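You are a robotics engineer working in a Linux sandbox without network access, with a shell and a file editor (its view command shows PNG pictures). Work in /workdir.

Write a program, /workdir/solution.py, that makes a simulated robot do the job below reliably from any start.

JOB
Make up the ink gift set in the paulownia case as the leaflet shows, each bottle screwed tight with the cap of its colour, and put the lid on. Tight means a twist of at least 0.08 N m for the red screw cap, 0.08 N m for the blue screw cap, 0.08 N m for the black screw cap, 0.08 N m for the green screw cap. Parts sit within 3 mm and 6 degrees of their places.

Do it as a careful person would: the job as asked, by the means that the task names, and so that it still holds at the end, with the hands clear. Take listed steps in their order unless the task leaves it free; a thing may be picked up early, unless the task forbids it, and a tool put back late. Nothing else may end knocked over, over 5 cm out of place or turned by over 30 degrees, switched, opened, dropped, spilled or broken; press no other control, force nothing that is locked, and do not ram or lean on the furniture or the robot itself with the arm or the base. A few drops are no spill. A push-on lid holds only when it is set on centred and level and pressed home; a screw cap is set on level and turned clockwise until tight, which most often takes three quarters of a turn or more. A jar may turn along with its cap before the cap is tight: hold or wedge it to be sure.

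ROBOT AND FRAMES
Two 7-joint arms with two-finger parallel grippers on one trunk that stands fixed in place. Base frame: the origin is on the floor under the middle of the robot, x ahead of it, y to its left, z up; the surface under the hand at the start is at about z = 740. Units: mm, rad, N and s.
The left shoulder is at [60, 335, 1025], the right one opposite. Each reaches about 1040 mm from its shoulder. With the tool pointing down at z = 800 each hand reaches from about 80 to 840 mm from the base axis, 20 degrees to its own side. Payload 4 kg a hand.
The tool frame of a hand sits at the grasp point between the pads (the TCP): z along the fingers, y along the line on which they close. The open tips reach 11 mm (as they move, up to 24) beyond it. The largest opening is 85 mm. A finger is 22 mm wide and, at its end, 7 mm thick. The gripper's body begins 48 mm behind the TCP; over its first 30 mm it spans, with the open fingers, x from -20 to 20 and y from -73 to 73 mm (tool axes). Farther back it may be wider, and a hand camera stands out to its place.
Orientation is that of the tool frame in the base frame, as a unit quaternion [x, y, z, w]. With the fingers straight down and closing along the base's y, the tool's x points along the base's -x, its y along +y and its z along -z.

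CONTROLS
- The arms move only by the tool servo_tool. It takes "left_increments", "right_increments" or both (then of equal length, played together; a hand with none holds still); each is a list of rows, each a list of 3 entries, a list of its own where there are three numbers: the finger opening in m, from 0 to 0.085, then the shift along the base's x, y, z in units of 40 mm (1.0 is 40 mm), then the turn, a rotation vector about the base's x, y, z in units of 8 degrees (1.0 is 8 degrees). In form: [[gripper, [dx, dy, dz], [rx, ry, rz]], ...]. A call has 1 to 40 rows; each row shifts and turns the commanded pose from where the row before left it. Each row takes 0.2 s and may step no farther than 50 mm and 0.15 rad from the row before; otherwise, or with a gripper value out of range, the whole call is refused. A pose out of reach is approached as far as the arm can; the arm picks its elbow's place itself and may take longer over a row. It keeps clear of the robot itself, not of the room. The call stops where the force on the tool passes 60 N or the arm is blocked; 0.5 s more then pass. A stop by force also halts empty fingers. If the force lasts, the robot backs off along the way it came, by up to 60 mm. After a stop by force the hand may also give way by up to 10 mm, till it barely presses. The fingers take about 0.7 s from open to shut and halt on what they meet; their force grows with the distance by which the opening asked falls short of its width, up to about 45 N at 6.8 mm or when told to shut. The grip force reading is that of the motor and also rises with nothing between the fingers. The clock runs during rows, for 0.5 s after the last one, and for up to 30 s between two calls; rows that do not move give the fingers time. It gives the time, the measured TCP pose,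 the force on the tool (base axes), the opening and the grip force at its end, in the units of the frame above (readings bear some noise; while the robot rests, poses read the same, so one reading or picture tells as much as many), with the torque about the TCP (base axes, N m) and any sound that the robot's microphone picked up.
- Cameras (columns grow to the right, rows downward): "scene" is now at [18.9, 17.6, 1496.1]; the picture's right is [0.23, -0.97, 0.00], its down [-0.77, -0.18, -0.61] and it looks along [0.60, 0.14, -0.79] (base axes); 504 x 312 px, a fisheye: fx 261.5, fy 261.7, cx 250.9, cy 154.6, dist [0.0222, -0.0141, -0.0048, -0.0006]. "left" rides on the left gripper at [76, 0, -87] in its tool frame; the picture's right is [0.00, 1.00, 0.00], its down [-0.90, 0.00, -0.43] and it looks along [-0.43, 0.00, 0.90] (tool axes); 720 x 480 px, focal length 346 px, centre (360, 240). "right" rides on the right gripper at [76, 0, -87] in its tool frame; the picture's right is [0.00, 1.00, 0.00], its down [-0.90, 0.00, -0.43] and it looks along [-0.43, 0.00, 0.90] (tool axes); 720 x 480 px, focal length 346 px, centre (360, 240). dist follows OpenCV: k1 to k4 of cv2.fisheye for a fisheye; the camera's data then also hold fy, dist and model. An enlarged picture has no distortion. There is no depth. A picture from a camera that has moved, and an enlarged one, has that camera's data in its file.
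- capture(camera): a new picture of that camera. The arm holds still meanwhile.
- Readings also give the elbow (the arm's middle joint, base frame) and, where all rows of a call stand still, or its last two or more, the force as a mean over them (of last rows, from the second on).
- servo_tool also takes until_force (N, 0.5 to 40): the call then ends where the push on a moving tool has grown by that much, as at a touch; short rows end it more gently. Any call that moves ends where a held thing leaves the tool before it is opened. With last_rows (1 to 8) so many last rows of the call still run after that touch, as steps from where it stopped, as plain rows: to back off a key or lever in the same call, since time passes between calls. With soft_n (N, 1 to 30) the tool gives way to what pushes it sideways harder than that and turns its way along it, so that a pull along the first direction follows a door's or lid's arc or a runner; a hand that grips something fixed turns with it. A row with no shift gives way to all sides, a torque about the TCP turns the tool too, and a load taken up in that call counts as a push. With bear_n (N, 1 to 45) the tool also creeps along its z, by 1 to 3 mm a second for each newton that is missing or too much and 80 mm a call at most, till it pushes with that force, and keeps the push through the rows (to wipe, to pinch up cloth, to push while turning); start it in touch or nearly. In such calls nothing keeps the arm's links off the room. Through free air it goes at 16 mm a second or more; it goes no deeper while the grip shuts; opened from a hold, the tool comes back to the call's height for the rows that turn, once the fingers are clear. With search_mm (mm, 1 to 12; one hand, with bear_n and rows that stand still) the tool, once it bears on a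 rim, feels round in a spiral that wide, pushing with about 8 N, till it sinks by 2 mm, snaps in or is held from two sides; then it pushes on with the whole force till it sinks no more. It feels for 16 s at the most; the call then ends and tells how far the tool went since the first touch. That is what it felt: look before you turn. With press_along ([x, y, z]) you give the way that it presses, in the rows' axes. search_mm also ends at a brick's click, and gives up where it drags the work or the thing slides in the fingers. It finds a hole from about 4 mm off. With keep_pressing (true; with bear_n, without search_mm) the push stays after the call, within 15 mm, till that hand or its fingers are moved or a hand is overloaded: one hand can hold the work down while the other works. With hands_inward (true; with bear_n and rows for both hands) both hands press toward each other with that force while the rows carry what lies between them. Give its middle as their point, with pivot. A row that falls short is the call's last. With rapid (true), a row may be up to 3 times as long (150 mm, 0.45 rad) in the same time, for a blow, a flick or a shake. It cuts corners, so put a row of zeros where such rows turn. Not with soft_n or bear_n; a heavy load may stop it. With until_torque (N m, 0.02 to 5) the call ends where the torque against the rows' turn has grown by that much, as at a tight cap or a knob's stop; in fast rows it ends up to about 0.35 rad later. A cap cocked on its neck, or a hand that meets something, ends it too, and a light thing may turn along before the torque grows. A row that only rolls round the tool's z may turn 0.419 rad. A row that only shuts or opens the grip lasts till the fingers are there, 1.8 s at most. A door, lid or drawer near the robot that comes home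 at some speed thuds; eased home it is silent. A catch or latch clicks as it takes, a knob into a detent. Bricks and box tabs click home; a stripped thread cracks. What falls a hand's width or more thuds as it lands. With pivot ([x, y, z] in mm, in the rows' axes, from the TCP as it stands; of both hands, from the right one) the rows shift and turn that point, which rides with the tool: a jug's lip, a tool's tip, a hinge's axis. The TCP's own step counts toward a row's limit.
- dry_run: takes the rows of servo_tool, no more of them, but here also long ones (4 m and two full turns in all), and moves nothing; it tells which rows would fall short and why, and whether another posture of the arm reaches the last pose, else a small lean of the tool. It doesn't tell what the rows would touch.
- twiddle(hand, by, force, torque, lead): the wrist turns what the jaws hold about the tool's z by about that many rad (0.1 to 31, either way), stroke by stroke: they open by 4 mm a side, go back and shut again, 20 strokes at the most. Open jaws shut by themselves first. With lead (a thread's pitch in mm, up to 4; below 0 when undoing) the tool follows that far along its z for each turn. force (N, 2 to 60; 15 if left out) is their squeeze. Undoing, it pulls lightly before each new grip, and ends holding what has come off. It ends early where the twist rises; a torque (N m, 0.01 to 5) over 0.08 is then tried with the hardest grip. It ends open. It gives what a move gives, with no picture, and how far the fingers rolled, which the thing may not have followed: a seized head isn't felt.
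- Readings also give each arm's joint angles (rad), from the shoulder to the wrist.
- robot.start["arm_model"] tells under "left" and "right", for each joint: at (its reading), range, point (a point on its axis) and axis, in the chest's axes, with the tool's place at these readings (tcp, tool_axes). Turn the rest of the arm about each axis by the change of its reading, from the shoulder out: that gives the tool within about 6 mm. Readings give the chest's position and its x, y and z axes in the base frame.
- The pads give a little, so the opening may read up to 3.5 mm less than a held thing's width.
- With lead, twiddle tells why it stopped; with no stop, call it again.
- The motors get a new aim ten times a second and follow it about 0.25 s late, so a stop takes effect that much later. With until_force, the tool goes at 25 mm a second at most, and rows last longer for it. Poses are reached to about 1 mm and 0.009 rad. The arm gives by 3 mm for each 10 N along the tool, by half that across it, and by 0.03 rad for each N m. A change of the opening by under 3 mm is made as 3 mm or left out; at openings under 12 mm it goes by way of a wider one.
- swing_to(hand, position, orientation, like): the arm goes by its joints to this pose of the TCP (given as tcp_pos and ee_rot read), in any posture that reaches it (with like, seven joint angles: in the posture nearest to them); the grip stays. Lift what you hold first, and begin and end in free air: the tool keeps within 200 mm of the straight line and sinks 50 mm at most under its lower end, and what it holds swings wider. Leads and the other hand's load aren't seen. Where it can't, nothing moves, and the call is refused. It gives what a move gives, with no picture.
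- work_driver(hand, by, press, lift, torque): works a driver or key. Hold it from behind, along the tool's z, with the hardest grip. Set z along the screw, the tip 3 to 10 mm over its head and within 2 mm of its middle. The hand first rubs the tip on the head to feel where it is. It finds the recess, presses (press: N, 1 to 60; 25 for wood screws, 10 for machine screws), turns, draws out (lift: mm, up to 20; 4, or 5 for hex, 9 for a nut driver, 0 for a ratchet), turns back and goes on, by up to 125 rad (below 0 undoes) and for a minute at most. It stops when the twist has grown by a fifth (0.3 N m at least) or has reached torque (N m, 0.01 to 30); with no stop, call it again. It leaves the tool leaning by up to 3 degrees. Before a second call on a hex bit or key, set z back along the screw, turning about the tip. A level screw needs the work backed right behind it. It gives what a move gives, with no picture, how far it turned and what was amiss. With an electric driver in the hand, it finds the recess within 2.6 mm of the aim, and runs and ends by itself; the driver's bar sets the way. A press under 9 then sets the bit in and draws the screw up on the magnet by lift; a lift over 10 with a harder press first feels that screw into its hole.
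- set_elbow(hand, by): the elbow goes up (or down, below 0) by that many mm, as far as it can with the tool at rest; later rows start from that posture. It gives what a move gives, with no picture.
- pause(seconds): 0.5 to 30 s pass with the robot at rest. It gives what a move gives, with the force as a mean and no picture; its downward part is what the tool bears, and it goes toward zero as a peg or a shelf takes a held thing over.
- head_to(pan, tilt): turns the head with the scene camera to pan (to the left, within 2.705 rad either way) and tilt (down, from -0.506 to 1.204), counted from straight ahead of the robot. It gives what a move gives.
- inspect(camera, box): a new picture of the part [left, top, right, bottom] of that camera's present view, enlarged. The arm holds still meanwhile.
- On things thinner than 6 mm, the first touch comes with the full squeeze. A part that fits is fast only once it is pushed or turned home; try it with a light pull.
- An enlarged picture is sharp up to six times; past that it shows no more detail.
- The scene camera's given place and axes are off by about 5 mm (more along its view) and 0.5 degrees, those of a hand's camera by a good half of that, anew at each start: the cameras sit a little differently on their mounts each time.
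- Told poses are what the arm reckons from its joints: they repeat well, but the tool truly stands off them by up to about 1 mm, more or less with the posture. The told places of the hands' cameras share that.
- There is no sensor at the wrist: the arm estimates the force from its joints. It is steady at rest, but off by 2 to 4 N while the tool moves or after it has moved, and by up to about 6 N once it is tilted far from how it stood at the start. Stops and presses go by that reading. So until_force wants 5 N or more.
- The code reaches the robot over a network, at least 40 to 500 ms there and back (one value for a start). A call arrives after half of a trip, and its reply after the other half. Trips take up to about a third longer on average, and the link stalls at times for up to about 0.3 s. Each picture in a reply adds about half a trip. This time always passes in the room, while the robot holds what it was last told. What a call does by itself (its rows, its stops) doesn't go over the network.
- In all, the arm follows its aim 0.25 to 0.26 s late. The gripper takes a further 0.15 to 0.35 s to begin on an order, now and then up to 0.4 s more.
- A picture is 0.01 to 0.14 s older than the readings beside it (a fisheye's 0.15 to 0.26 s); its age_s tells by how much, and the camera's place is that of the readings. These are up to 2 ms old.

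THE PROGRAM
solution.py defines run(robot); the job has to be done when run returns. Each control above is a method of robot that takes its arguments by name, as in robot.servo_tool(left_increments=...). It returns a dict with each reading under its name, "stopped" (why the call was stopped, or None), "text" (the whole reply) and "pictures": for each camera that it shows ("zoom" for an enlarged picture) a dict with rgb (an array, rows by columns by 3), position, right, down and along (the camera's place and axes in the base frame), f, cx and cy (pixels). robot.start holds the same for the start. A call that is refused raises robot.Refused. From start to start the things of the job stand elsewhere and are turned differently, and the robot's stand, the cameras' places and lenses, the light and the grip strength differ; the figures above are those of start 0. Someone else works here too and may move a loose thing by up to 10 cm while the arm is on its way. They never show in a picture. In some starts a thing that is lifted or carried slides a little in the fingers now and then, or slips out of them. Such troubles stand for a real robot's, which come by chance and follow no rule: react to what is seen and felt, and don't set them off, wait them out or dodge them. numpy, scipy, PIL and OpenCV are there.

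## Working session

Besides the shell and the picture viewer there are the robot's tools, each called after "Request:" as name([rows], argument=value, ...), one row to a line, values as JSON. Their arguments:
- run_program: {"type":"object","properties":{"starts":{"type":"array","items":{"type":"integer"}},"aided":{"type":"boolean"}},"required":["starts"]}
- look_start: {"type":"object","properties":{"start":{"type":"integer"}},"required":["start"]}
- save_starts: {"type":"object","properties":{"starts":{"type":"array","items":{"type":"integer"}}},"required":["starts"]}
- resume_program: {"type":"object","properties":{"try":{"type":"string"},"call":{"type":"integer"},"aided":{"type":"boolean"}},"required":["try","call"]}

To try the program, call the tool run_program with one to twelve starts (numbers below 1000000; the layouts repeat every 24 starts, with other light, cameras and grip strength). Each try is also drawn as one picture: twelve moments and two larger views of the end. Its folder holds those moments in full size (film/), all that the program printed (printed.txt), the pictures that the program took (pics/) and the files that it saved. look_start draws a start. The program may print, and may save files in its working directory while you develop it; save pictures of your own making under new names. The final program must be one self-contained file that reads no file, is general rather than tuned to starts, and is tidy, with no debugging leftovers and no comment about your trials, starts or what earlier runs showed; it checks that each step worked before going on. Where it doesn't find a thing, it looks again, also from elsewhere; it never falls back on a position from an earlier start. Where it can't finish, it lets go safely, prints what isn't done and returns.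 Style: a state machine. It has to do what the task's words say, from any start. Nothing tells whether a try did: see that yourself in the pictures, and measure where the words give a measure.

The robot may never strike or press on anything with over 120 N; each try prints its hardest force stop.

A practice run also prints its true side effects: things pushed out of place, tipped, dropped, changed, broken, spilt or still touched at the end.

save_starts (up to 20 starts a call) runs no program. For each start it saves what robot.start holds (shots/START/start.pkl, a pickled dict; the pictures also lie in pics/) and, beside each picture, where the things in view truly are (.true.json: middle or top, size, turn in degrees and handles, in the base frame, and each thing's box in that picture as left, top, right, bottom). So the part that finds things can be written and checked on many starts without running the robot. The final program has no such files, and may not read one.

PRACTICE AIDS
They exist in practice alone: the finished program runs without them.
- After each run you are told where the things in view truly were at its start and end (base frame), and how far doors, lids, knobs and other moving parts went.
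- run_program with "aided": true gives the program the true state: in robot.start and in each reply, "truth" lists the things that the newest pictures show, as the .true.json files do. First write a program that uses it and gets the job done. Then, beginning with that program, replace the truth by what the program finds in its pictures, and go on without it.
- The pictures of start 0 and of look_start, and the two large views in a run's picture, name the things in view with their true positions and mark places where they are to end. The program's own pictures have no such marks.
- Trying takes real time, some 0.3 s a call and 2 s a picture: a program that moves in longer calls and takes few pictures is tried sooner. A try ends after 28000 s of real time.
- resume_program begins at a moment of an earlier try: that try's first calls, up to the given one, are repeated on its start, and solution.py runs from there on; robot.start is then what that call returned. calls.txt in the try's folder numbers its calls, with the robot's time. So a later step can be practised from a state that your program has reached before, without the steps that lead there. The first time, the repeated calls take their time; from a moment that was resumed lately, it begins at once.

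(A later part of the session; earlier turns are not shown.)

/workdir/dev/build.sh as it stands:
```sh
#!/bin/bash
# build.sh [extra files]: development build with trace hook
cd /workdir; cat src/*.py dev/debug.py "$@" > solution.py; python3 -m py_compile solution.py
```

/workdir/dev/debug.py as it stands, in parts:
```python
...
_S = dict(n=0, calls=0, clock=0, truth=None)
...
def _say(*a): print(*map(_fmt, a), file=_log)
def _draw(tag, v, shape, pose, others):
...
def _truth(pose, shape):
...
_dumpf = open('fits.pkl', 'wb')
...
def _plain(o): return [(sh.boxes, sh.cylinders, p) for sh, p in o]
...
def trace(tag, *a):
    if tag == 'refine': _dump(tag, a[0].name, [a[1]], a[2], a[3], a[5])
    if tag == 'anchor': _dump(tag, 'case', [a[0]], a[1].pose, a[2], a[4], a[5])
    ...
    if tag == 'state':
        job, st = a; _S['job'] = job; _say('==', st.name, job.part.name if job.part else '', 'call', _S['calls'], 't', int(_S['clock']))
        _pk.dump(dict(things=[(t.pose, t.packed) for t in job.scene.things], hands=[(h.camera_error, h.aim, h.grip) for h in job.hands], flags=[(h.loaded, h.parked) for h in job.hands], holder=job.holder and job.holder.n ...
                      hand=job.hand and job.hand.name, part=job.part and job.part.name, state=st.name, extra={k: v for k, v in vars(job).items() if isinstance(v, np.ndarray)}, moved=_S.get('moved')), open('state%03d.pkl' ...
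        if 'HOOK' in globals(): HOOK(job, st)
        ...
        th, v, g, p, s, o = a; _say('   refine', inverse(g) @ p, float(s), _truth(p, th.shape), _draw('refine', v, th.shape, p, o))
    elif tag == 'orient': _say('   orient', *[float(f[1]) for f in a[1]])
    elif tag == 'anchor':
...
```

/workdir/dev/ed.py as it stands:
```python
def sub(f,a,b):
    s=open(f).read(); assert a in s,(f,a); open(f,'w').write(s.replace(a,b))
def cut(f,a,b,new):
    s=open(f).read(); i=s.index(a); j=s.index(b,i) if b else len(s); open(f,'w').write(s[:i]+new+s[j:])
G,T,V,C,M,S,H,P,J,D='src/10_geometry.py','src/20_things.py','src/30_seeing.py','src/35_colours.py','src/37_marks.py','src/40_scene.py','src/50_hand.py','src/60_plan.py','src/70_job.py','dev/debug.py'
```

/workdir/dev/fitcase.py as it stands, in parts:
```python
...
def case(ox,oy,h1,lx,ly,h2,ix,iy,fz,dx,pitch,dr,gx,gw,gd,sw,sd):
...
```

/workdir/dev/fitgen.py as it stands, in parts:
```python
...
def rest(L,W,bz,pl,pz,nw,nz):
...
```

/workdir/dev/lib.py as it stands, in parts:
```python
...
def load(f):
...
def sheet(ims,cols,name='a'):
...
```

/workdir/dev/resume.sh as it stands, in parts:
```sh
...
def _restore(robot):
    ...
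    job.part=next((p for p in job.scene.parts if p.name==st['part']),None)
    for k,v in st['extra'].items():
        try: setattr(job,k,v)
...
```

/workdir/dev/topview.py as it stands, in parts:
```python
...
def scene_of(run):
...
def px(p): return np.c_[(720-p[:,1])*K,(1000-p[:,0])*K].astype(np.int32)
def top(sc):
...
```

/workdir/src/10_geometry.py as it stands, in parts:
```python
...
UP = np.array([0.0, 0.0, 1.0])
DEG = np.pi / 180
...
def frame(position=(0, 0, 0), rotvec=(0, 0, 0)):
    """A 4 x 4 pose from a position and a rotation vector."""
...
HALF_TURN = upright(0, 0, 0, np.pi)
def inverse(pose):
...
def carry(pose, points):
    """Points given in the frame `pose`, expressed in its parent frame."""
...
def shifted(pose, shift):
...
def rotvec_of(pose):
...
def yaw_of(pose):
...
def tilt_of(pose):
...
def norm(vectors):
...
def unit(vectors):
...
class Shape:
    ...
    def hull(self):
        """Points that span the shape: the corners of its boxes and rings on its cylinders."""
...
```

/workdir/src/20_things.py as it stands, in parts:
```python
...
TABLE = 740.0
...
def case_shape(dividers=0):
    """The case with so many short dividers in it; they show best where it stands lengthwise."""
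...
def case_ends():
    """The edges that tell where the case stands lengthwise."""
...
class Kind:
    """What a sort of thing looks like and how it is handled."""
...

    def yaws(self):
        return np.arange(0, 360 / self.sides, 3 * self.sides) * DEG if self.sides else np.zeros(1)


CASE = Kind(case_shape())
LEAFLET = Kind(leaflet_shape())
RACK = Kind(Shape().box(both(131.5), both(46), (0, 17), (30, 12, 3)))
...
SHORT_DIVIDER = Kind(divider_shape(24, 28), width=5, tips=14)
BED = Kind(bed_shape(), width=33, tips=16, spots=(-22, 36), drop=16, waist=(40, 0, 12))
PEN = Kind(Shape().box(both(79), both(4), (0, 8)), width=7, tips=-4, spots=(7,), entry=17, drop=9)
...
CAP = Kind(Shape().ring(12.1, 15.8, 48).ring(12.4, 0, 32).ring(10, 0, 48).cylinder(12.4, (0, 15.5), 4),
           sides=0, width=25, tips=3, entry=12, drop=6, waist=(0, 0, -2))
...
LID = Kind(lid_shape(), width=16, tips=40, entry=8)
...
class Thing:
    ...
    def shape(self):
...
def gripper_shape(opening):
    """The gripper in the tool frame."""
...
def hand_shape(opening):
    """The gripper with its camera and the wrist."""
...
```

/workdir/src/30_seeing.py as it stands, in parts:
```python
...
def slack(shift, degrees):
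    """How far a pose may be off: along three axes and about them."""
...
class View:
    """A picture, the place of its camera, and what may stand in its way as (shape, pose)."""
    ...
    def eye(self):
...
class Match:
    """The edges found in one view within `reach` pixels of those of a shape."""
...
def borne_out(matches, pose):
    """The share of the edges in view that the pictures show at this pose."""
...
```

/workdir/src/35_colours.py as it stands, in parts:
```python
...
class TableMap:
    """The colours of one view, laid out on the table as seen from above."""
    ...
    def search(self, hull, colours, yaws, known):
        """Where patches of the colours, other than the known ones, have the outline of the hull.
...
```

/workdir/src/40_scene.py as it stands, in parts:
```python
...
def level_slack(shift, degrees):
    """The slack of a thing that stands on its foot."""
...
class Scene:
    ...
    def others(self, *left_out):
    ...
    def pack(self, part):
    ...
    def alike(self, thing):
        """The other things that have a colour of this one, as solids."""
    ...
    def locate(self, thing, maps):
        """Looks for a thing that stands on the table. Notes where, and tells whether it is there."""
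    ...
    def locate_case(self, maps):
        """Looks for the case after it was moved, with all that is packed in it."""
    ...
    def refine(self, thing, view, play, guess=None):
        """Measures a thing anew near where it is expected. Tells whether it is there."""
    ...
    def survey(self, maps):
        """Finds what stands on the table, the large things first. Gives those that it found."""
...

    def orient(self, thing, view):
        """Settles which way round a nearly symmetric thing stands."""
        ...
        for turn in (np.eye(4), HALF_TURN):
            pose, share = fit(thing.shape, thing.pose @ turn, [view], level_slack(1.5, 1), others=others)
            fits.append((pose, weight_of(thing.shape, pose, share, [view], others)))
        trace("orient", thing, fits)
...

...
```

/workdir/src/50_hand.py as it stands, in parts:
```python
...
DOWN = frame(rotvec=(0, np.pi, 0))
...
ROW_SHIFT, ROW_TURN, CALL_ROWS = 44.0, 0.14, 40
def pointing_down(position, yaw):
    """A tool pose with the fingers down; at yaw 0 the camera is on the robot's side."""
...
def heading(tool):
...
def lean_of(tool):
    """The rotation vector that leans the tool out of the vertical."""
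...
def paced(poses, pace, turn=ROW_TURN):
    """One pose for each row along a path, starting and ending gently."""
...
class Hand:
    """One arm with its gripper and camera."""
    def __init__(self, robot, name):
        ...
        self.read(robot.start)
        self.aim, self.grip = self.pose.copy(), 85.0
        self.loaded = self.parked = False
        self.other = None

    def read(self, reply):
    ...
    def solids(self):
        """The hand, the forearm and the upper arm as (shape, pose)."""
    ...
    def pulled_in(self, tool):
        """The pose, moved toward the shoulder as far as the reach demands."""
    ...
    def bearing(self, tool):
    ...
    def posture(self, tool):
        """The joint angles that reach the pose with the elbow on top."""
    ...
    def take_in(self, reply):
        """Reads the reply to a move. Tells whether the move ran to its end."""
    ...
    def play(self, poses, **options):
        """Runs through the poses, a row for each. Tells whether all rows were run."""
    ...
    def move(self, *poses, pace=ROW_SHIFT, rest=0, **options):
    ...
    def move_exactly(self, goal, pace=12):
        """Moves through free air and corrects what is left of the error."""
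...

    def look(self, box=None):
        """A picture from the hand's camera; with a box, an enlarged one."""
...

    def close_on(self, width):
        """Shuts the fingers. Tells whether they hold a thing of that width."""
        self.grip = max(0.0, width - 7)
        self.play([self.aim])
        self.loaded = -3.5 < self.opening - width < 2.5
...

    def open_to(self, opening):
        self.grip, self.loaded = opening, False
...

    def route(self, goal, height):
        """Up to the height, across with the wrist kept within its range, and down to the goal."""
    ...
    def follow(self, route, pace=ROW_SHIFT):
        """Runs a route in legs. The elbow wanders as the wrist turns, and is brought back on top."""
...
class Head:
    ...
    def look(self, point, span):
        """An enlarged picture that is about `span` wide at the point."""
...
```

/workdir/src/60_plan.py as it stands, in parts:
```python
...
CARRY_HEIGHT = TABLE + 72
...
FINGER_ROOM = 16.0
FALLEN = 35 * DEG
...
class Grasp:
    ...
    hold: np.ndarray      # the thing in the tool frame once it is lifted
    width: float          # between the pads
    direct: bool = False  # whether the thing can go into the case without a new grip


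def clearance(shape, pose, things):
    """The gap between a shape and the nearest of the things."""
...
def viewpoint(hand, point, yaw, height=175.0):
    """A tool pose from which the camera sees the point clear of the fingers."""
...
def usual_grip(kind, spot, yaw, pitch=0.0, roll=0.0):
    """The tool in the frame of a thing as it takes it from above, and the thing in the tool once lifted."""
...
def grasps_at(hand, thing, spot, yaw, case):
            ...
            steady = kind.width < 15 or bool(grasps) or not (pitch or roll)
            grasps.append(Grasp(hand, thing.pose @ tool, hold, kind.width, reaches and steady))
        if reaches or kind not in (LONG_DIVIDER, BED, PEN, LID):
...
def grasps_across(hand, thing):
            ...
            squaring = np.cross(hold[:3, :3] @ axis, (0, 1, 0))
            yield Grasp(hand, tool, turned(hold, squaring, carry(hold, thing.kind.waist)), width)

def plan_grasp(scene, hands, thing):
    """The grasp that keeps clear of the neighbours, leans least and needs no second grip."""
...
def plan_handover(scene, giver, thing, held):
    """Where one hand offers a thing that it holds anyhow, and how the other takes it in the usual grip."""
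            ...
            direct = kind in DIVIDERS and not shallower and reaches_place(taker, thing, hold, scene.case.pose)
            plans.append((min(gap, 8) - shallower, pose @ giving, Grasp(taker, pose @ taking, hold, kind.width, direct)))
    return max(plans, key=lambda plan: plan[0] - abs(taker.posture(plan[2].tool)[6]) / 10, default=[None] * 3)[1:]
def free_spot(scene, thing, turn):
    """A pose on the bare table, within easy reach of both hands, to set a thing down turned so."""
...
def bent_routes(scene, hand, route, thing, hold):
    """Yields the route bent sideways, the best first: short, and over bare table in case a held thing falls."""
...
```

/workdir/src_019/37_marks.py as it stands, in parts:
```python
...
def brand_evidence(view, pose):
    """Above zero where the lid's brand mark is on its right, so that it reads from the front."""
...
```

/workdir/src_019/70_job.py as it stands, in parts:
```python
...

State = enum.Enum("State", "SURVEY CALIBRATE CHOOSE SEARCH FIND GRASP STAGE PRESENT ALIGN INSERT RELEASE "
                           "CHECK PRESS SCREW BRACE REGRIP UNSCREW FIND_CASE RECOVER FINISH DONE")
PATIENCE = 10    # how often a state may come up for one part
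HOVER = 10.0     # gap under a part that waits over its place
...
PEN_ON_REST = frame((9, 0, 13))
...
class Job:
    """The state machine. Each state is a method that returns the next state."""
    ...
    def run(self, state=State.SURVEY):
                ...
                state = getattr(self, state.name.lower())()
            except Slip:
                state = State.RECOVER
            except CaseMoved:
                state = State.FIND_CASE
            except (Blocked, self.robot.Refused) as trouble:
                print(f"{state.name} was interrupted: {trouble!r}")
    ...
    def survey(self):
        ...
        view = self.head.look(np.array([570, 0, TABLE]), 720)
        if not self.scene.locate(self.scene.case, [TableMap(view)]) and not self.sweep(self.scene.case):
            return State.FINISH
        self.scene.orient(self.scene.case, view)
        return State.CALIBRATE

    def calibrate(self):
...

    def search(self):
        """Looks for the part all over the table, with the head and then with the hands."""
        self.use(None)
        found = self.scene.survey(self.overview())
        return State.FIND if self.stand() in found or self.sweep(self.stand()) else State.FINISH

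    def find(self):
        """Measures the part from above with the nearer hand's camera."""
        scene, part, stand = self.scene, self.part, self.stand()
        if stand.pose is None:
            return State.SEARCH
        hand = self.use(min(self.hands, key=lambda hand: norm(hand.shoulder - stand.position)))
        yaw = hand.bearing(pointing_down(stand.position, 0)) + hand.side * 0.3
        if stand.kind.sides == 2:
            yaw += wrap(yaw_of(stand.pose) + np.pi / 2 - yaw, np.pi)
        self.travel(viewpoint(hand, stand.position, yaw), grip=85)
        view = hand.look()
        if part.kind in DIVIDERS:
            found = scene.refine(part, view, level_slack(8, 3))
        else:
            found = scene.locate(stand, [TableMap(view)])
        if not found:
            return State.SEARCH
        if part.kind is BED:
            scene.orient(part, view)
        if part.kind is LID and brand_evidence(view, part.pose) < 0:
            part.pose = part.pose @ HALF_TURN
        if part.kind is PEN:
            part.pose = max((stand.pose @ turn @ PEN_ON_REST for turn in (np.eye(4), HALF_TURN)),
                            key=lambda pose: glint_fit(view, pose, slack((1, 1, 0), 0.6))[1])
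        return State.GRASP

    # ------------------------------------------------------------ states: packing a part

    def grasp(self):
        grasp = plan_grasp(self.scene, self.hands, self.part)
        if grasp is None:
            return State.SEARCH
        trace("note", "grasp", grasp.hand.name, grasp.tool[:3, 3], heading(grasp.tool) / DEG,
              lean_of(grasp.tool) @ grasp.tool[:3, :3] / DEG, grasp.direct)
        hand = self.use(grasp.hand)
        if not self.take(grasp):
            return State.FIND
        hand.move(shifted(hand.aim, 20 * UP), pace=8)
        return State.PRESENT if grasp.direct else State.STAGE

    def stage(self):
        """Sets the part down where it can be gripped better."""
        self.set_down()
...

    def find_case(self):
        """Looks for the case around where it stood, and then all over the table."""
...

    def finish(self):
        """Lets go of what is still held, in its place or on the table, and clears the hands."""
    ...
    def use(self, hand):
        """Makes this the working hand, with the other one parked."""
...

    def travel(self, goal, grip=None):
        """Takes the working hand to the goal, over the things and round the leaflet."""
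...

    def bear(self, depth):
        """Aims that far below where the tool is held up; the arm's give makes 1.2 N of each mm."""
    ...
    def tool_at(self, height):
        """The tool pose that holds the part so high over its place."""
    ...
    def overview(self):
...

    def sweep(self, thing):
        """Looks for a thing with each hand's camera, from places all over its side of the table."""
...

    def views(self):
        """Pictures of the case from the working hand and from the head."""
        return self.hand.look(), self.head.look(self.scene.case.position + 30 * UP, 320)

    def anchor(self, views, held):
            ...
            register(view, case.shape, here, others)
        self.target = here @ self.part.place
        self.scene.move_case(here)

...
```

```bash
cd /workdir && python3 - <<'E'
exec(open('dev/ed.py').read())
sub(P,'''    width: float          # between the pads
''','''    width: float          # between the pads
    depth: float          # how far the thing reaches in between the fingers
''')
sub(P,"hold, kind.width, reaches and steady))","hold, kind.width, kind.depth(), reaches and steady))")
sub(P,"thing.kind.waist)), width)","thing.kind.waist)), width, bite + min(height, 30))")
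sub(P,"hold, kind.width, direct)))","hold, kind.width, kind.depth(), direct)))")
sub(T,'''    def yaws(self):''','''    def depth(self):
        return self.shape.hull()[:, 2].max() - self.tips

    def yaws(self):''')
sub(T,"CASE = Kind(case_shape())\n","CASE, CASE_ENDS = Kind(case_shape()), case_ends()\n")
cut(H,"    def look(self, box=None):","    def close_on",'''    def look(self):
        hiders = [(gripper_shape(self.opening), self.pose), *self.other.solids()[:0 if self.other.parked else 1]]
        return View(self.robot.capture(camera=self.name)["pictures"][self.name], self.camera_error, hiders)

''')
cut(H,"    def open_to(self","    def route(",'''    def let_go(self, opening, retreat=25):
        self.grip, self.loaded = min(opening, 85.0), False
        self.play([self.aim])
        self.move(self.aim @ frame((0, 0, -retreat)), pace=12)

''')
sub(H,"        self.grip = max(0.0, width - 7)\n","        self.width, self.grip = width, max(0.0, width - 7)\n")
sub(H,"        self.aim, self.grip = self.pose.copy(), 85.0\n","        self.aim, self.grip, self.width = self.pose.copy(), 85.0, 0.0\n")
sub(S,"def orient(self, thing, view):","def orient(self, thing, views):")
sub(S,"thing.pose @ turn, [view], level_slack(1.5, 1)","thing.pose @ turn, views, level_slack(1.5, 1)")
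sub(S,"pose, share, [view], others)))","pose, share, views, others)))")
sub(J,"self.scene.orient(self.scene.case, view)","self.scene.orient(self.scene.case, [view])")
cut(J,"State = enum.Enum","PATIENCE",'''State = enum.Enum("State", "SURVEY CALIBRATE CHOOSE FIND GRASP STAGE PRESENT ALIGN INSERT RELEASE CHECK PRESS "
                           "SCREW BRACE REGRIP UNSCREW SEARCH SWEEP EXAMINE HAND_OVER FIND_CASE FINISH DONE")
''')
sub(J,'''            except Slip:
                state = State.RECOVER
''','''            except Slip:
                trace("note", "SLIP", self.hand.pose @ self.hold)
                self.part.pose, self.hold = self.hand.pose @ self.hold, None
                state = State.EXAMINE
''')
sub(J,'''        if not self.scene.locate(self.scene.case, [TableMap(view)]) and not self.sweep(self.scene.case):
            return State.FINISH
        self.scene.orient(self.scene.case, [view])
        return State.CALIBRATE
''','''        for table_map in itertools.chain([TableMap(view)], self.tour()):
            if self.scene.locate(self.scene.case, [table_map]):
                self.scene.orient(self.scene.case, [table_map.view])
                return State.CALIBRATE
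        return State.FINISH
''')
cut(J,"    def search(self):","    def find(self):","")
sub(J,'''        hand = self.use(min(self.hands, key=lambda hand: norm(hand.shoulder - stand.position)))
''','''        hand = self.use_nearer(stand.position)
''')
sub(J,'''        if part.kind is BED:
            scene.orient(part, view)
        if part.kind is LID and brand_evidence(view, part.pose) < 0:
            part.pose = part.pose @ HALF_TURN
''','''        self.tell_ends([view])
''')
sub(J,'''        if not self.take(grasp):
            return State.FIND
        hand.move(shifted(hand.aim, 20 * UP), pace=8)
        return State.PRESENT if grasp.direct else State.STAGE
''','''        if not self.take(grasp):
            return State.EXAMINE if self.visits[State.EXAMINE] else State.SEARCH
        hand.move(shifted(hand.aim, 20 * UP), pace=8)
        if tilt_of(DOWN @ self.hold) > FALLEN:
            return State.HAND_OVER
        return State.PRESENT if grasp.direct else State.STAGE
''')
cut(J,"    def find_case(self):","    def finish(self):",'''    def search(self):
        """Looks for the part all over the table with the head: on its foot, or lying anyhow."""
        self.use(None)
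        maps = self.overview()
        standing = self.stand() in self.scene.survey(maps)
        if not (standing and self.visits[State.SEARCH] % 2) and self.scene.spot(self.stand(), maps):
            return State.EXAMINE
        return State.FIND if standing else State.SWEEP

    def sweep(self):
        """Looks for the part all over the table with the hands' cameras."""
        for table_map in self.tour():
            if self.scene.spot(self.stand(), [table_map]) and (state := self.examine()) is not State.SEARCH:
                return state
        return State.SEARCH if self.visits[State.SWEEP] < 2 else State.FINISH

    def examine(self):
        """Looks from several sides at where the part is thought to be, to see how it lies."""
        part, spot = self.part, self.part.position
        hand, views = self.use_nearer(spot), []
        for winding in (4.6, 2.5, 0.4):
            yaw = hand.bearing(pointing_down(spot, 0)) + hand.side * winding
            self.travel(viewpoint(hand, spot, yaw), grip=85)
            views.append(hand.look())
        trace("examine_extra", self, views)
        if part.kind is PEN or not self.scene.examine(part, [TableMap(view) for view in views]):
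            return State.SEARCH
        self.tell_ends(views)
        off = inverse(self.scene.case.pose @ part.place) @ part.pose
        in_place = norm(off[:2, 3]) < 5 and off[2, 3] < part.kind.entry - 12 and tilt_of(off) < 10 * DEG
        return State.CHECK if in_place and not self.visits[State.PRESS] else State.GRASP

    def hand_over(self):
        """Passes a part that had fallen over to the other hand, which takes it the right way up."""
        giver = self.use(self.hand)
        offer, grasp = plan_handover(self.scene, giver, self.part, self.hold)
        if grasp is None:
            return State.STAGE
        trace("note", "handover", giver.posture(offer), grasp.hand.posture(grasp.tool))
        self.travel(offer)
        self.part.pose = offer @ self.hold
        taken = self.take(grasp, slack(4, 6))
        if taken:
            giver.let_go(giver.width + FINGER_ROOM, 60)
        self.use(self.hand)
        return State.PRESENT if taken and grasp.direct else State.STAGE

    def find_case(self):
        """Takes the hand out of the head's view, and looks for the case."""
        hand = self.use(self.hand)
        self.travel(shifted(hand.aim, (380, 380 * hand.side, TABLE + 150) - hand.aim[:3, 3]))
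        self.part.pose = None if self.hold is None else hand.pose @ self.hold
        if not self.scene.locate_case([TableMap(self.head.look(self.scene.case.position, 620))]):
            return State.FIND_CASE
        trace("note", "case", self.scene.case.pose)
        return State.CHECK if self.hold is None else State.PRESENT

''')
cut(J,"    def travel(self","    def bear(self",'''    def use_nearer(self, point):
        return self.use(min(self.hands, key=lambda hand: norm(hand.shoulder - point)))

    def travel(self, goal, grip=None, hand=None):
        """Takes a hand, else the working one, to the goal: over the things and round the leaflet."""
        hand = hand or self.hand
        hand.grip = hand.grip if grip is None else grip
        hold = self.hold if hand is self.hand else None
        bodies = [(hand_shape(hand.grip), np.eye(4)), *([] if hold is None else [(self.part.shape, hold)])]
        below = max(pose[2, 3] - carry(pose @ offset, shape.hull())[:, 2].min()
                    for pose in hand.route(goal, TABLE)[::4] for shape, offset in bodies)
        leaflet = [thing for thing in self.scene.others() if thing.kind is LEAFLET]
        for route in bent_routes(self.scene, hand, hand.route(goal, CARRY_HEIGHT + below), self.part, hold):
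            if all(clearance(shape, pose @ offset, leaflet) > 15
                   for pose in route[2:-3] for shape, offset in bodies):
                break
        hand.follow(route, ROW_SHIFT if hold is None else 30)

    def take(self, grasp, play=level_slack(3, 2)):
        """Looks at the part once more from close by, and grips it. Tells whether it is held."""
        hand, stand = grasp.hand, self.stand()
        planned = stand.pose
        near = hand.pulled_in(grasp.tool @ frame((0, 0, -grasp.depth - 30)))
        self.travel(near, grasp.width + FINGER_ROOM, hand)
        if not self.scene.refine(stand, hand.look(), play):
            return False
        tool = stand.pose @ inverse(planned) @ grasp.tool
        hand.move_exactly(tool @ frame((0, 0, -grasp.depth - 3)))
        if not (hand.move(tool, pace=8, rest=2, until_force=12) and hand.close_on(grasp.width)):
            trace("note", "NOT TAKEN", hand.opening, hand.force, inverse(hand.pose) @ tool)
            hand.let_go(grasp.width + FINGER_ROOM, grasp.depth + 10)
            return False
        off = inverse(hand.pose) @ tool
        trace("note", "closed", hand.opening, hand.force, off)
        self.hand, self.hold = hand, frame(off[:3, 3] * (1, 0, 1), rotvec_of(off) * (0, 1, 0)) @ grasp.hold
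        return True

    def take_cap(self, yaw):
        tool, hold = usual_grip(CAP, 0, yaw - yaw_of(self.part.pose))
        return self.take(Grasp(self.hand, self.part.pose @ tool, hold, CAP.width, CAP.depth()))

    def let_go(self, room):
        hand = self.hand
        self.part.pose, self.hold = hand.pose @ self.hold, None
        hand.let_go(hand.width + room)

    def set_down(self):
        """Sets the held part on a free spot, as nearly upright as the hand may lean for it."""
        pose = pointing_down((0, 0, 0), heading(self.hand.aim)) @ self.hold
        righting = min(tilt_of(pose), 30 * DEG) if tilt_of(pose) < 60 * DEG else 0
        spot = free_spot(self.scene, self.part, frame(rotvec=unit(np.cross(pose[:3, 2], UP)) * righting) @ pose)
        tool = spot @ inverse(self.hold)
        self.travel(shifted(tool, 40 * UP))
        self.hand.move(shifted(tool, -6 * UP), pace=4, until_force=7)
        trace("note", "staged", self.hand.pose @ self.hold, self.hand.force)
        self.let_go(FINGER_ROOM)

''')
cut(J,"    def sweep(self, thing):","    def views(self):",'''    def tour(self):
        """Yields maps from each hand's camera, taken all over its side of the table."""
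        for hand, (x, y) in itertools.product(self.hands, ((400, 400), (400, 100), (660, 100), (660, 400))):
            self.use(hand)
            self.travel(viewpoint(hand, np.array([x, y * hand.side, TABLE]), np.pi, 230), grip=85)
            yield TableMap(hand.look())

    def tell_ends(self, views):
        """Settles which way round the bed or the lid lies."""
        part = self.part
        if part.kind is BED:
            self.scene.orient(part, views)
        if part.kind is LID and sum(brand_evidence(view, part.pose) for view in views) < 0:
            part.pose = part.pose @ HALF_TURN

''')
sub(J,'''        self.target = here @ self.part.place
''','''        ends = borne_out([Match(views[-1], CASE_ENDS, here, 2, others)], here)
        trace("note", "ends", float(ends))
        if ends < 0.6:
            raise CaseMoved
        self.target = here @ self.part.place
''')
sub(J,"self.scene.case.position + 30 * UP, 320)","self.scene.case.position + 30 * UP, 335)")
sub(D,"    elif tag == 'orient':",'''    elif tag == 'examine_extra':
        job, vs = a; hv = job.head.look(job.part.position, 400); trace('truth')
        _pk.dump(dict(tag='examine', name=job.part.name, views=[(v.call, v.pose, _plain(v.hiders)) for v in [*vs, hv]], guess=job.part.pose, pose=job.part.pose, others=_plain(job.scene.solids(job.part)), alike=_plain(job.scene.alike(job.part)), pivot=None, truth=_S['truth']), _dumpf); _dumpf.flush()
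    elif tag == 'examine':
        th, vs, finds, o, _ = a
        for w, p in sorted(finds, key=lambda f: -f[0])[:2]: _say('   examine', float(w), p[:3, 3], 'tilt %.0f' % (tilt_of(p) / DEG), _truth(p, th.shape), _draw('examine', vs[-1], th.shape, p, o))
    elif tag == 'orient':''')
sub(D,"flags=[(h.loaded, h.parked) for h in job.hands],","flags=[(h.loaded, h.parked) for h in job.hands], widths=[h.width for h in job.hands], visits={k.name: v for k, v in job.visits.items()},")
sub('dev/resume.sh',"    for k,v in st['extra'].items():","    for h,w in zip(job.hands,st.get('widths',[job.part.kind.width if job.part else 0]*2)): h.width=w\n    job.visits.update({State[k]:v-(k==st['state']) for k,v in st.get('visits',{}).items()})\n    for k,v in st['extra'].items():")
E
cat > dev/x_drop.py <<'E'

# practice only: opens the fingers on the way, to stand in for a slip
_follow0 = Hand.follow; _dropped = collections.Counter()
def _follow1(hand, route, pace=ROW_SHIFT):
    job = _S.get('job')
    if 'rng' not in _S: _S['rng'] = np.random.default_rng(int(abs(hand.robot.start['left_tcp_pos'][0]) * 10) + SEED)
    rng = _S['rng']
    if not (hand.loaded and not _dropped[job.part.name]): return _follow0(hand, route, pace)
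    _dropped[job.part.name] += 1
    if rng.random() >= CHANCE(job.part.name): return _follow0(hand, route, pace)
    up = len(paced([hand.aim, route[0]], pace)) - 1
    poses = paced([hand.aim, *route[:-1]], pace); poses += poses[-1:] * 3
    k = min(int(rng.integers(max(up - 1, 0), len(poses) - 4)), 36); rows = []
    for i, pose in enumerate(poses[:k + 3]):
        shift = np.round(pose[:3, 3] - hand.aim[:3, 3], 1); turn = rotvec_of(pose @ inverse(hand.aim))
        rows.append([(hand.grip if i < k else hand.width + 9) / 1000, (shift / 40).tolist(), (turn / (8 * DEG)).tolist()])
        hand.aim = frame(hand.aim[:3, 3] + shift, rotvec_of(pose))
    hand.loaded = False; hand.grip = hand.width + 9
    r = hand.robot.servo_tool(**{hand.name + '_increments': rows}); hand.take_in(r); trace('text', r)
    raise Slip
Hand.follow = _follow1
_skipped = set()
def _choose(job):
    job.visits.clear(); job.tight = 0
    job.part = next((p for p in job.scene.parts if not p.packed and p.name not in _skipped and WANT(p.name)), None)
    return State.FIND if job.part else State.FINISH
Job.choose = _choose
def _skip(job):
    _say('   SKIPPED'); _skipped.add(job.part.name)
    if job.hold is not None: job.set_down()
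    return State.CHOOSE
_finish0, _search0, _examine0 = Job.finish, Job.search, Job.examine
Job.finish = lambda job: _skip(job) if job.part else _finish0(job)
Job.search = lambda job: _skip(job) if job.visits[State.SEARCH] > 1 or job.part.kind is PEN and not PENOK else _search0(job)
Job.examine = lambda job: _skip(job) if job.visits[State.EXAMINE] > 4 else _examine0(job)
Job.sweep = _skip
SEED = 0; PENOK = False
E
cat > dev/x_cfg.py <<'E'
CHANCE = lambda name: 1.0
WANT = lambda name: name in ('long divider', 'short divider 1')
E
dev/build.sh dev/x_drop.py dev/x_cfg.py; cat > dev/t_plan.py <<'E'
exec(open('/workdir/dev/topview.py').read().split("if __name__")[0])
class R: start=pickle.load(open('/workdir/shots/0/start.pkl','rb'))
job=Job(R); ims=[]
for r in sorted(glob.glob('/workdir/runs/019*'))[:9]:
    r=os.path.basename(r); sc=job.scene=scene_of(r); im=top(sc); t=time.time(); info=[]
    for part in sc.parts:
        if part.kind is PEN: part.pose=sc.rest.pose@PEN_ON_REST
        if part.pose is None: continue
        g=plan_grasp(sc,job.hands,part); h=job.hand=g.hand; job.part=part; job.hold=g.hold; h.aim=g.tool; h.joints=h.posture(g.tool)
        info.append('%s%s%.0f'%(h.name[0],'' if g.direct else '*',norm(lean_of(g.tool))/DEG))
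        job.target=sc.case.pose@part.place
        if part.kind is SHORT_DIVIDER: job.target=shifted(job.target,(-120,0,20))
        if not g.direct: job.target=free_spot(sc,part,part.pose)
        h.follow=lambda route,pace: cv2.polylines(im,[px(np.array(route)[:,:3,3])],False,(200,0,200) if part.kind.sides!=2 else (0,0,255) if part.kind is SHORT_DIVIDER else (200,120,0),1)
        job.travel(job.tool_at(50)); sc.pack(part)
    print(r,round(time.time()-t,1),*info); ims.append(im)
sheet(ims,3,'routes')
E
python3 dev/t_plan.py
```

```text
019_start10 4.8 l0 l0 l0 l0 l0 r0 l0 l0 l0 l0 l0 r0 r0 r0 r0 r0 r*6
019_start11 5.1 l0 l0 l0 l0 l0 r0 l0 l0 l0 l*15 l0 r0 l0 r0 r*9 r0 r0
019_start12 5.2 l0 l0 l0 l0 l0 r0 l0 l*6 l0 l0 l0 r0 r*9 l0 l*3 r0 r0
019_start15 5.2 l0 l0 l0 l0 l0 r0 r0 l*9 l0 l0 l0 r0 r0 r0 r0 r0 r*12
019_start17 5.1 l0 l0 l0 l0 l0 r0 r0 l0 l0 l0 l0 r0 r0 r0 r0 r*6 r0
019_start19 6.6 l3 l0 l0 l0 l0 r0 r0 l0 l*3 l0 l0 r0 r*6 r0 r0 r0 r0
019_start20 4.8 l0 l0 l0 l0 l0 r0 l0 l*3 l0 l0 l0 l0 r0 r0 r0 r0 r0
019_start21 5.2 l0 l0 l0 l0 l0 r0 l0 r0 l0 l0 l0 r0 r0 r0 r0 r0 r0
019_start22 5.2 l11 l0 l0 l3 l3 r0 r3 l0 l0 l0 l0 r0 r0 r0 r0 r0 r*12
```

View /workdir/view/routes.jpg

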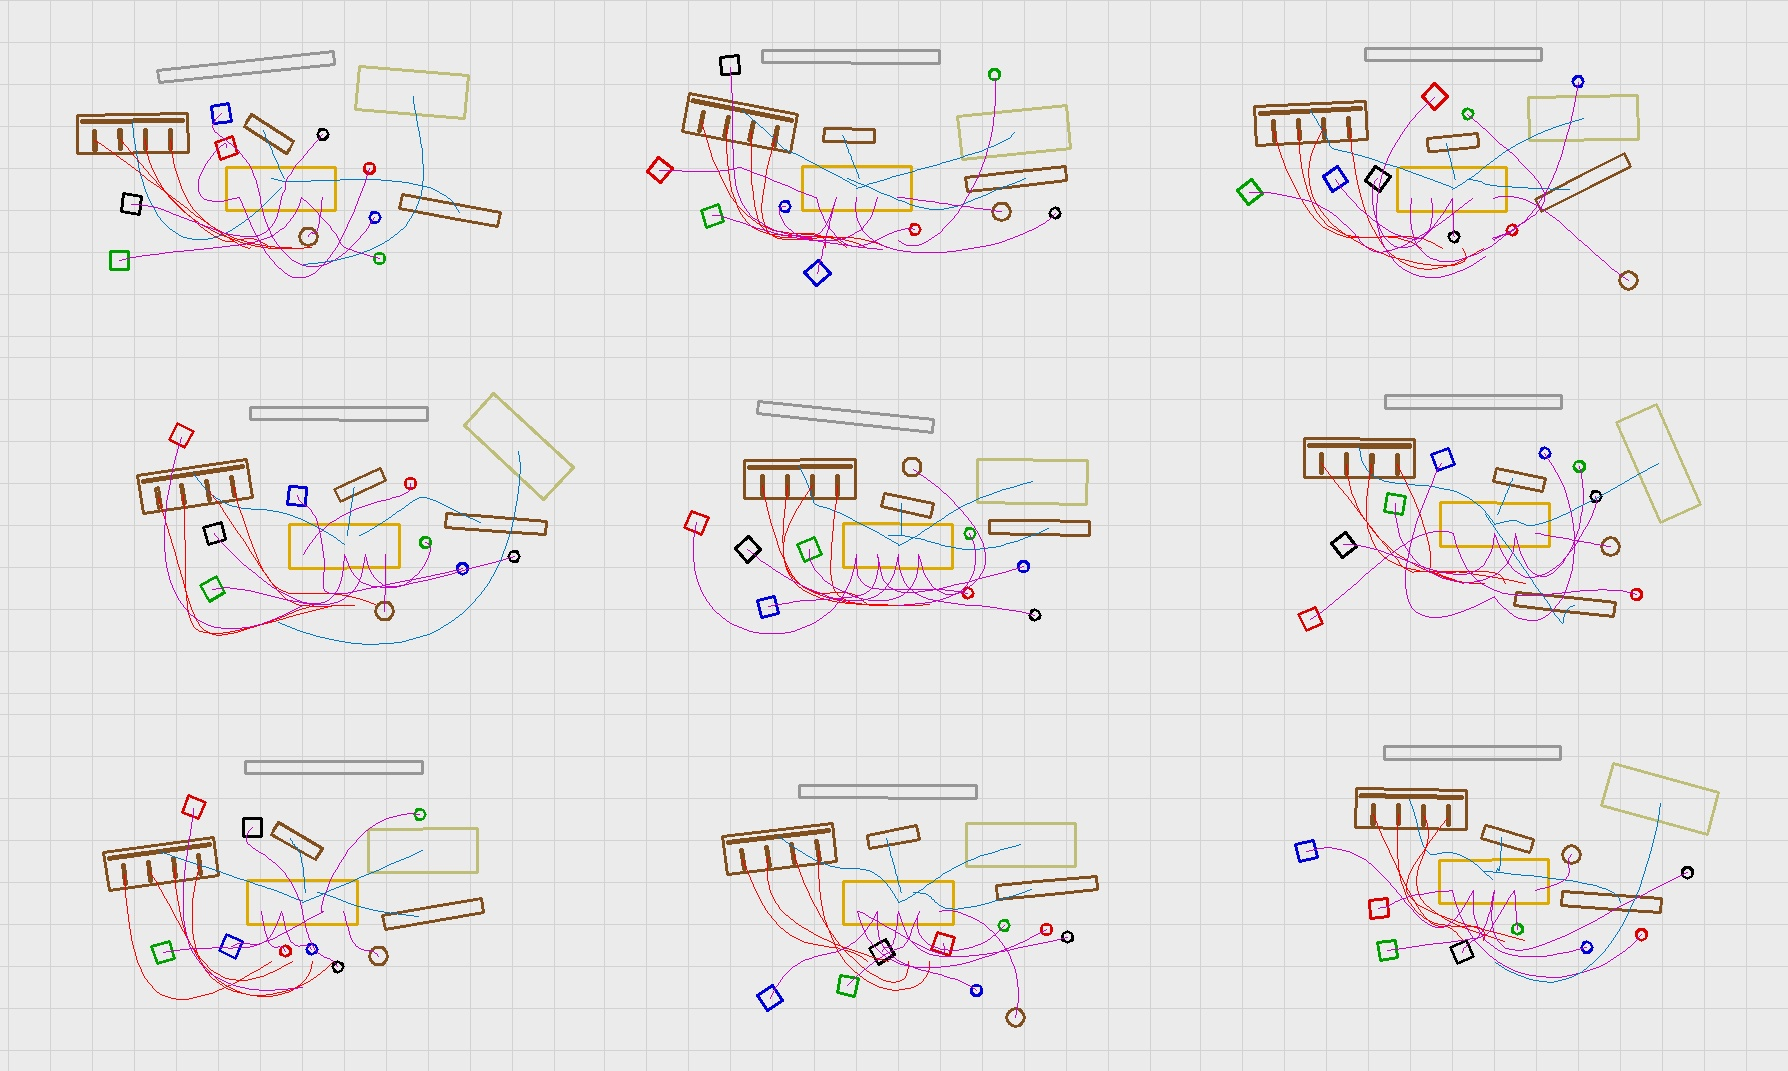

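Request:
run_program(starts=[10,15,21], aided=true)

```text
start 10: the program ran to its end; ended at 381 s after 222 calls; force stops 0; side effects: none; picture: runs/021_start10/film.png
truly, at the start (base frame, mm): long divider middle [711.0, 406.0, 763.0], turned -89.0 degrees; short divider middle [665.0, 495.0, 763.0], turned 1.0 degrees; short divider middle [666.0, 435.0, 763.0], turned 1.0 degrees; short divider middle [667.0, 375.0, 763.0], turned 1.0 degrees; short divider middle [668.0, 315.0, 763.0], turned 1.0 degrees; square red ink bottle middle [647.0, 180.0, 765.0], turned -166.0 degrees; square blue ink bottle middle [729.0, 195.0, 765.0], turned 10.0 degrees; square black ink bottle middle [516.0, 408.0, 765.0], turned 81.0 degrees; square green ink bottle middle [382.0, 435.0, 765.0], turned 177.0 degrees; porcelain rinse cup middle [435.0, -16.0, 764.0], turned -102.0 degrees; flocked pen bed middle [499.0, -354.0, 752.0], turned -100.0 degrees; gift glass pen middle [678.0, 70.0, 757.0], turned -125.0 degrees; paulownia case lid middle [781.0, -262.0, 766.0], turned -94.0 degrees; red screw cap middle [601.0, -161.0, 748.0], turned -11.0 degrees; blue screw cap middle [482.0, -175.0, 748.0], turned 107.0 degrees; black screw cap middle [682.0, -49.0, 748.0], turned -3.0 degrees
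truly, at the end (base frame, mm): long divider middle [554.0, 50.0, 760.0], turned -90.0 degrees; short divider middle [530.0, 123.0, 760.0], turned 0.0 degrees; square red ink bottle middle [647.0, 180.0, 765.0], turned -166.0 degrees; square blue ink bottle middle [729.0, 195.0, 765.0], turned 10.0 degrees; square black ink bottle middle [516.0, 408.0, 765.0], turned 81.0 degrees; square green ink bottle middle [382.0, 435.0, 765.0], turned 177.0 degrees; porcelain rinse cup middle [435.0, -16.0, 764.0], turned -102.0 degrees; flocked pen bed middle [499.0, -354.0, 752.0], turned -100.0 degrees; gift glass pen middle [678.0, 70.0, 757.0], turned -125.0 degrees; paulownia case lid middle [781.0, -262.0, 766.0], turned -94.0 degrees; blue screw cap middle [482.0, -175.0, 748.0], turned 107.0 degrees; black screw cap middle [682.0, -49.0, 748.0], turned -3.0 degrees; green screw cap middle [384.0, -186.0, 748.0], turned 87.0 degrees
Not done: short divider 2, short divider 3, short divider 4, pen bed, pen, red bottle, blue bottle, black bottle, green bottle, red cap, blue cap, black cap, green cap, cup, lid

start 15: the program ran to its end; ended at 405 s after 237 calls; force stops 0; side effects: none; picture: runs/021_start15/film.png
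truly, at the start (base frame, mm): long divider middle [720.0, 259.0, 763.0], turned -81.0 degrees; short divider middle [663.0, 341.0, 763.0], turned 9.0 degrees; short divider middle [681.0, 223.0, 763.0], turned 9.0 degrees; short divider middle [690.0, 163.0, 763.0], turned 9.0 degrees; square red ink bottle middle [811.0, 287.0, 765.0], turned 151.0 degrees; square blue ink bottle middle [668.0, 12.0, 765.0], turned 174.0 degrees; square black ink bottle middle [582.0, 209.0, 765.0], turned -77.0 degrees; square green ink bottle middle [448.0, 213.0, 765.0], turned 120.0 degrees; porcelain rinse cup middle [396.0, -195.0, 764.0], turned -27.0 degrees; flocked pen bed middle [603.0, -460.0, 752.0], turned 85.0 degrees; gift glass pen middle [701.0, -146.0, 757.0], turned -65.0 degrees; paulownia case lid middle [787.0, -515.0, 766.0], turned 47.0 degrees; red screw cap middle [698.0, -258.0, 748.0], turned -18.0 degrees; blue screw cap middle [497.0, -380.0, 748.0], turned -58.0 degrees; black screw cap middle [526.0, -503.0, 748.0], turned 29.0 degrees; green screw cap middle [558.0, -294.0, 748.0], turned -51.0 degrees
truly, at the end (base frame, mm): long divider middle [551.0, -100.0, 760.0], turned -89.0 degrees; short divider middle [525.0, -28.0, 760.0], turned 1.0 degrees; square red ink bottle middle [811.0, 287.0, 765.0], turned 151.0 degrees; square blue ink bottle middle [668.0, 12.0, 765.0], turned 174.0 degrees; square black ink bottle middle [582.0, 209.0, 765.0], turned -77.0 degrees; square green ink bottle middle [448.0, 213.0, 765.0], turned 120.0 degrees; porcelain rinse cup middle [396.0, -195.0, 764.0], turned -27.0 degrees; flocked pen bed middle [603.0, -460.0, 752.0], turned 85.0 degrees; gift glass pen middle [701.0, -146.0, 757.0], turned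 -65.0 degrees; paulownia case lid middle [787.0, -515.0, 766.0], turned 47.0 degrees; red screw cap middle [698.0, -258.0, 748.0], turned -18.0 degrees; blue screw cap middle [497.0, -380.0, 748.0], turned -58.0 degrees; black screw cap middle [526.0, -503.0, 748.0], turned 29.0 degrees; green screw cap middle [558.0, -294.0, 748.0], turned -51.0 degrees
Not done: short divider 2, short divider 3, short divider 4, pen bed, pen, red bottle, blue bottle, black bottle, green bottle, red cap, blue cap, black cap, green cap, cup, lid

start 21: the program ran to its end; ended at 310 s after 177 calls; force stops 0; side effects: none; picture: runs/021_start21/film.png
truly, at the start (base frame, mm): long divider middle [709.0, 285.0, 763.0], turned -83.0 degrees; short divider middle [654.0, 369.0, 763.0], turned 7.0 degrees; short divider middle [661.0, 309.0, 763.0], turned 7.0 degrees; short divider middle [668.0, 250.0, 763.0], turned 7.0 degrees; short divider middle [676.0, 190.0, 763.0], turned 7.0 degrees; square red ink bottle middle [451.0, -105.0, 765.0], turned -16.0 degrees; square blue ink bottle middle [324.0, 306.0, 765.0], turned 35.0 degrees; square black ink bottle middle [434.0, 40.0, 765.0], turned 122.0 degrees; square green ink bottle middle [353.0, 121.0, 765.0], turned 170.0 degrees; porcelain rinse cup middle [277.0, -279.0, 764.0], turned 116.0 degrees; flocked pen bed middle [586.0, -353.0, 752.0], turned -84.0 degrees; gift glass pen middle [709.0, 2.0, 757.0], turned -80.0 degrees; paulownia case lid middle [688.0, -290.0, 766.0], turned -90.0 degrees; red screw cap middle [487.0, -352.0, 748.0], turned 12.0 degrees; blue screw cap middle [342.0, -185.0, 748.0], turned 116.0 degrees; black screw cap middle [469.0, -402.0, 748.0], turned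 93.0 degrees
truly, at the end (base frame, mm): long divider middle [632.0, 104.0, 755.0], turned -87.0 degrees; short divider middle [530.0, 73.0, 760.0], turned 0.0 degrees; short divider middle [668.0, 250.0, 763.0], turned 7.0 degrees; short divider middle [676.0, 190.0, 763.0], turned 7.0 degrees; square red ink bottle middle [451.0, -105.0, 765.0], turned -16.0 degrees; square blue ink bottle middle [324.0, 306.0, 765.0], turned 35.0 degrees; square black ink bottle middle [434.0, 40.0, 765.0], turned 122.0 degrees; square green ink bottle middle [353.0, 121.0, 765.0], turned 170.0 degrees; porcelain rinse cup middle [277.0, -279.0, 764.0], turned 116.0 degrees; flocked pen bed middle [586.0, -353.0, 752.0], turned -84.0 degrees; gift glass pen middle [709.0, 2.0, 757.0], turned -80.0 degrees; paulownia case lid middle [688.0, -290.0, 766.0], turned -90.0 degrees; red screw cap middle [487.0, -352.0, 748.0], turned 12.0 degrees; blue screw cap middle [342.0, -185.0, 748.0], turned 116.0 degrees; black screw cap middle [469.0, -402.0, 748.0], turned 93.0 degrees; green screw cap middle [497.0, -252.0, 748.0], turned 119.0 degrees
Not done: long divider, short divider 2, short divider 3, short divider 4, pen bed, pen, red bottle, blue bottle, black bottle, green bottle, red cap, blue cap, black cap, green cap, cup, lid
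```

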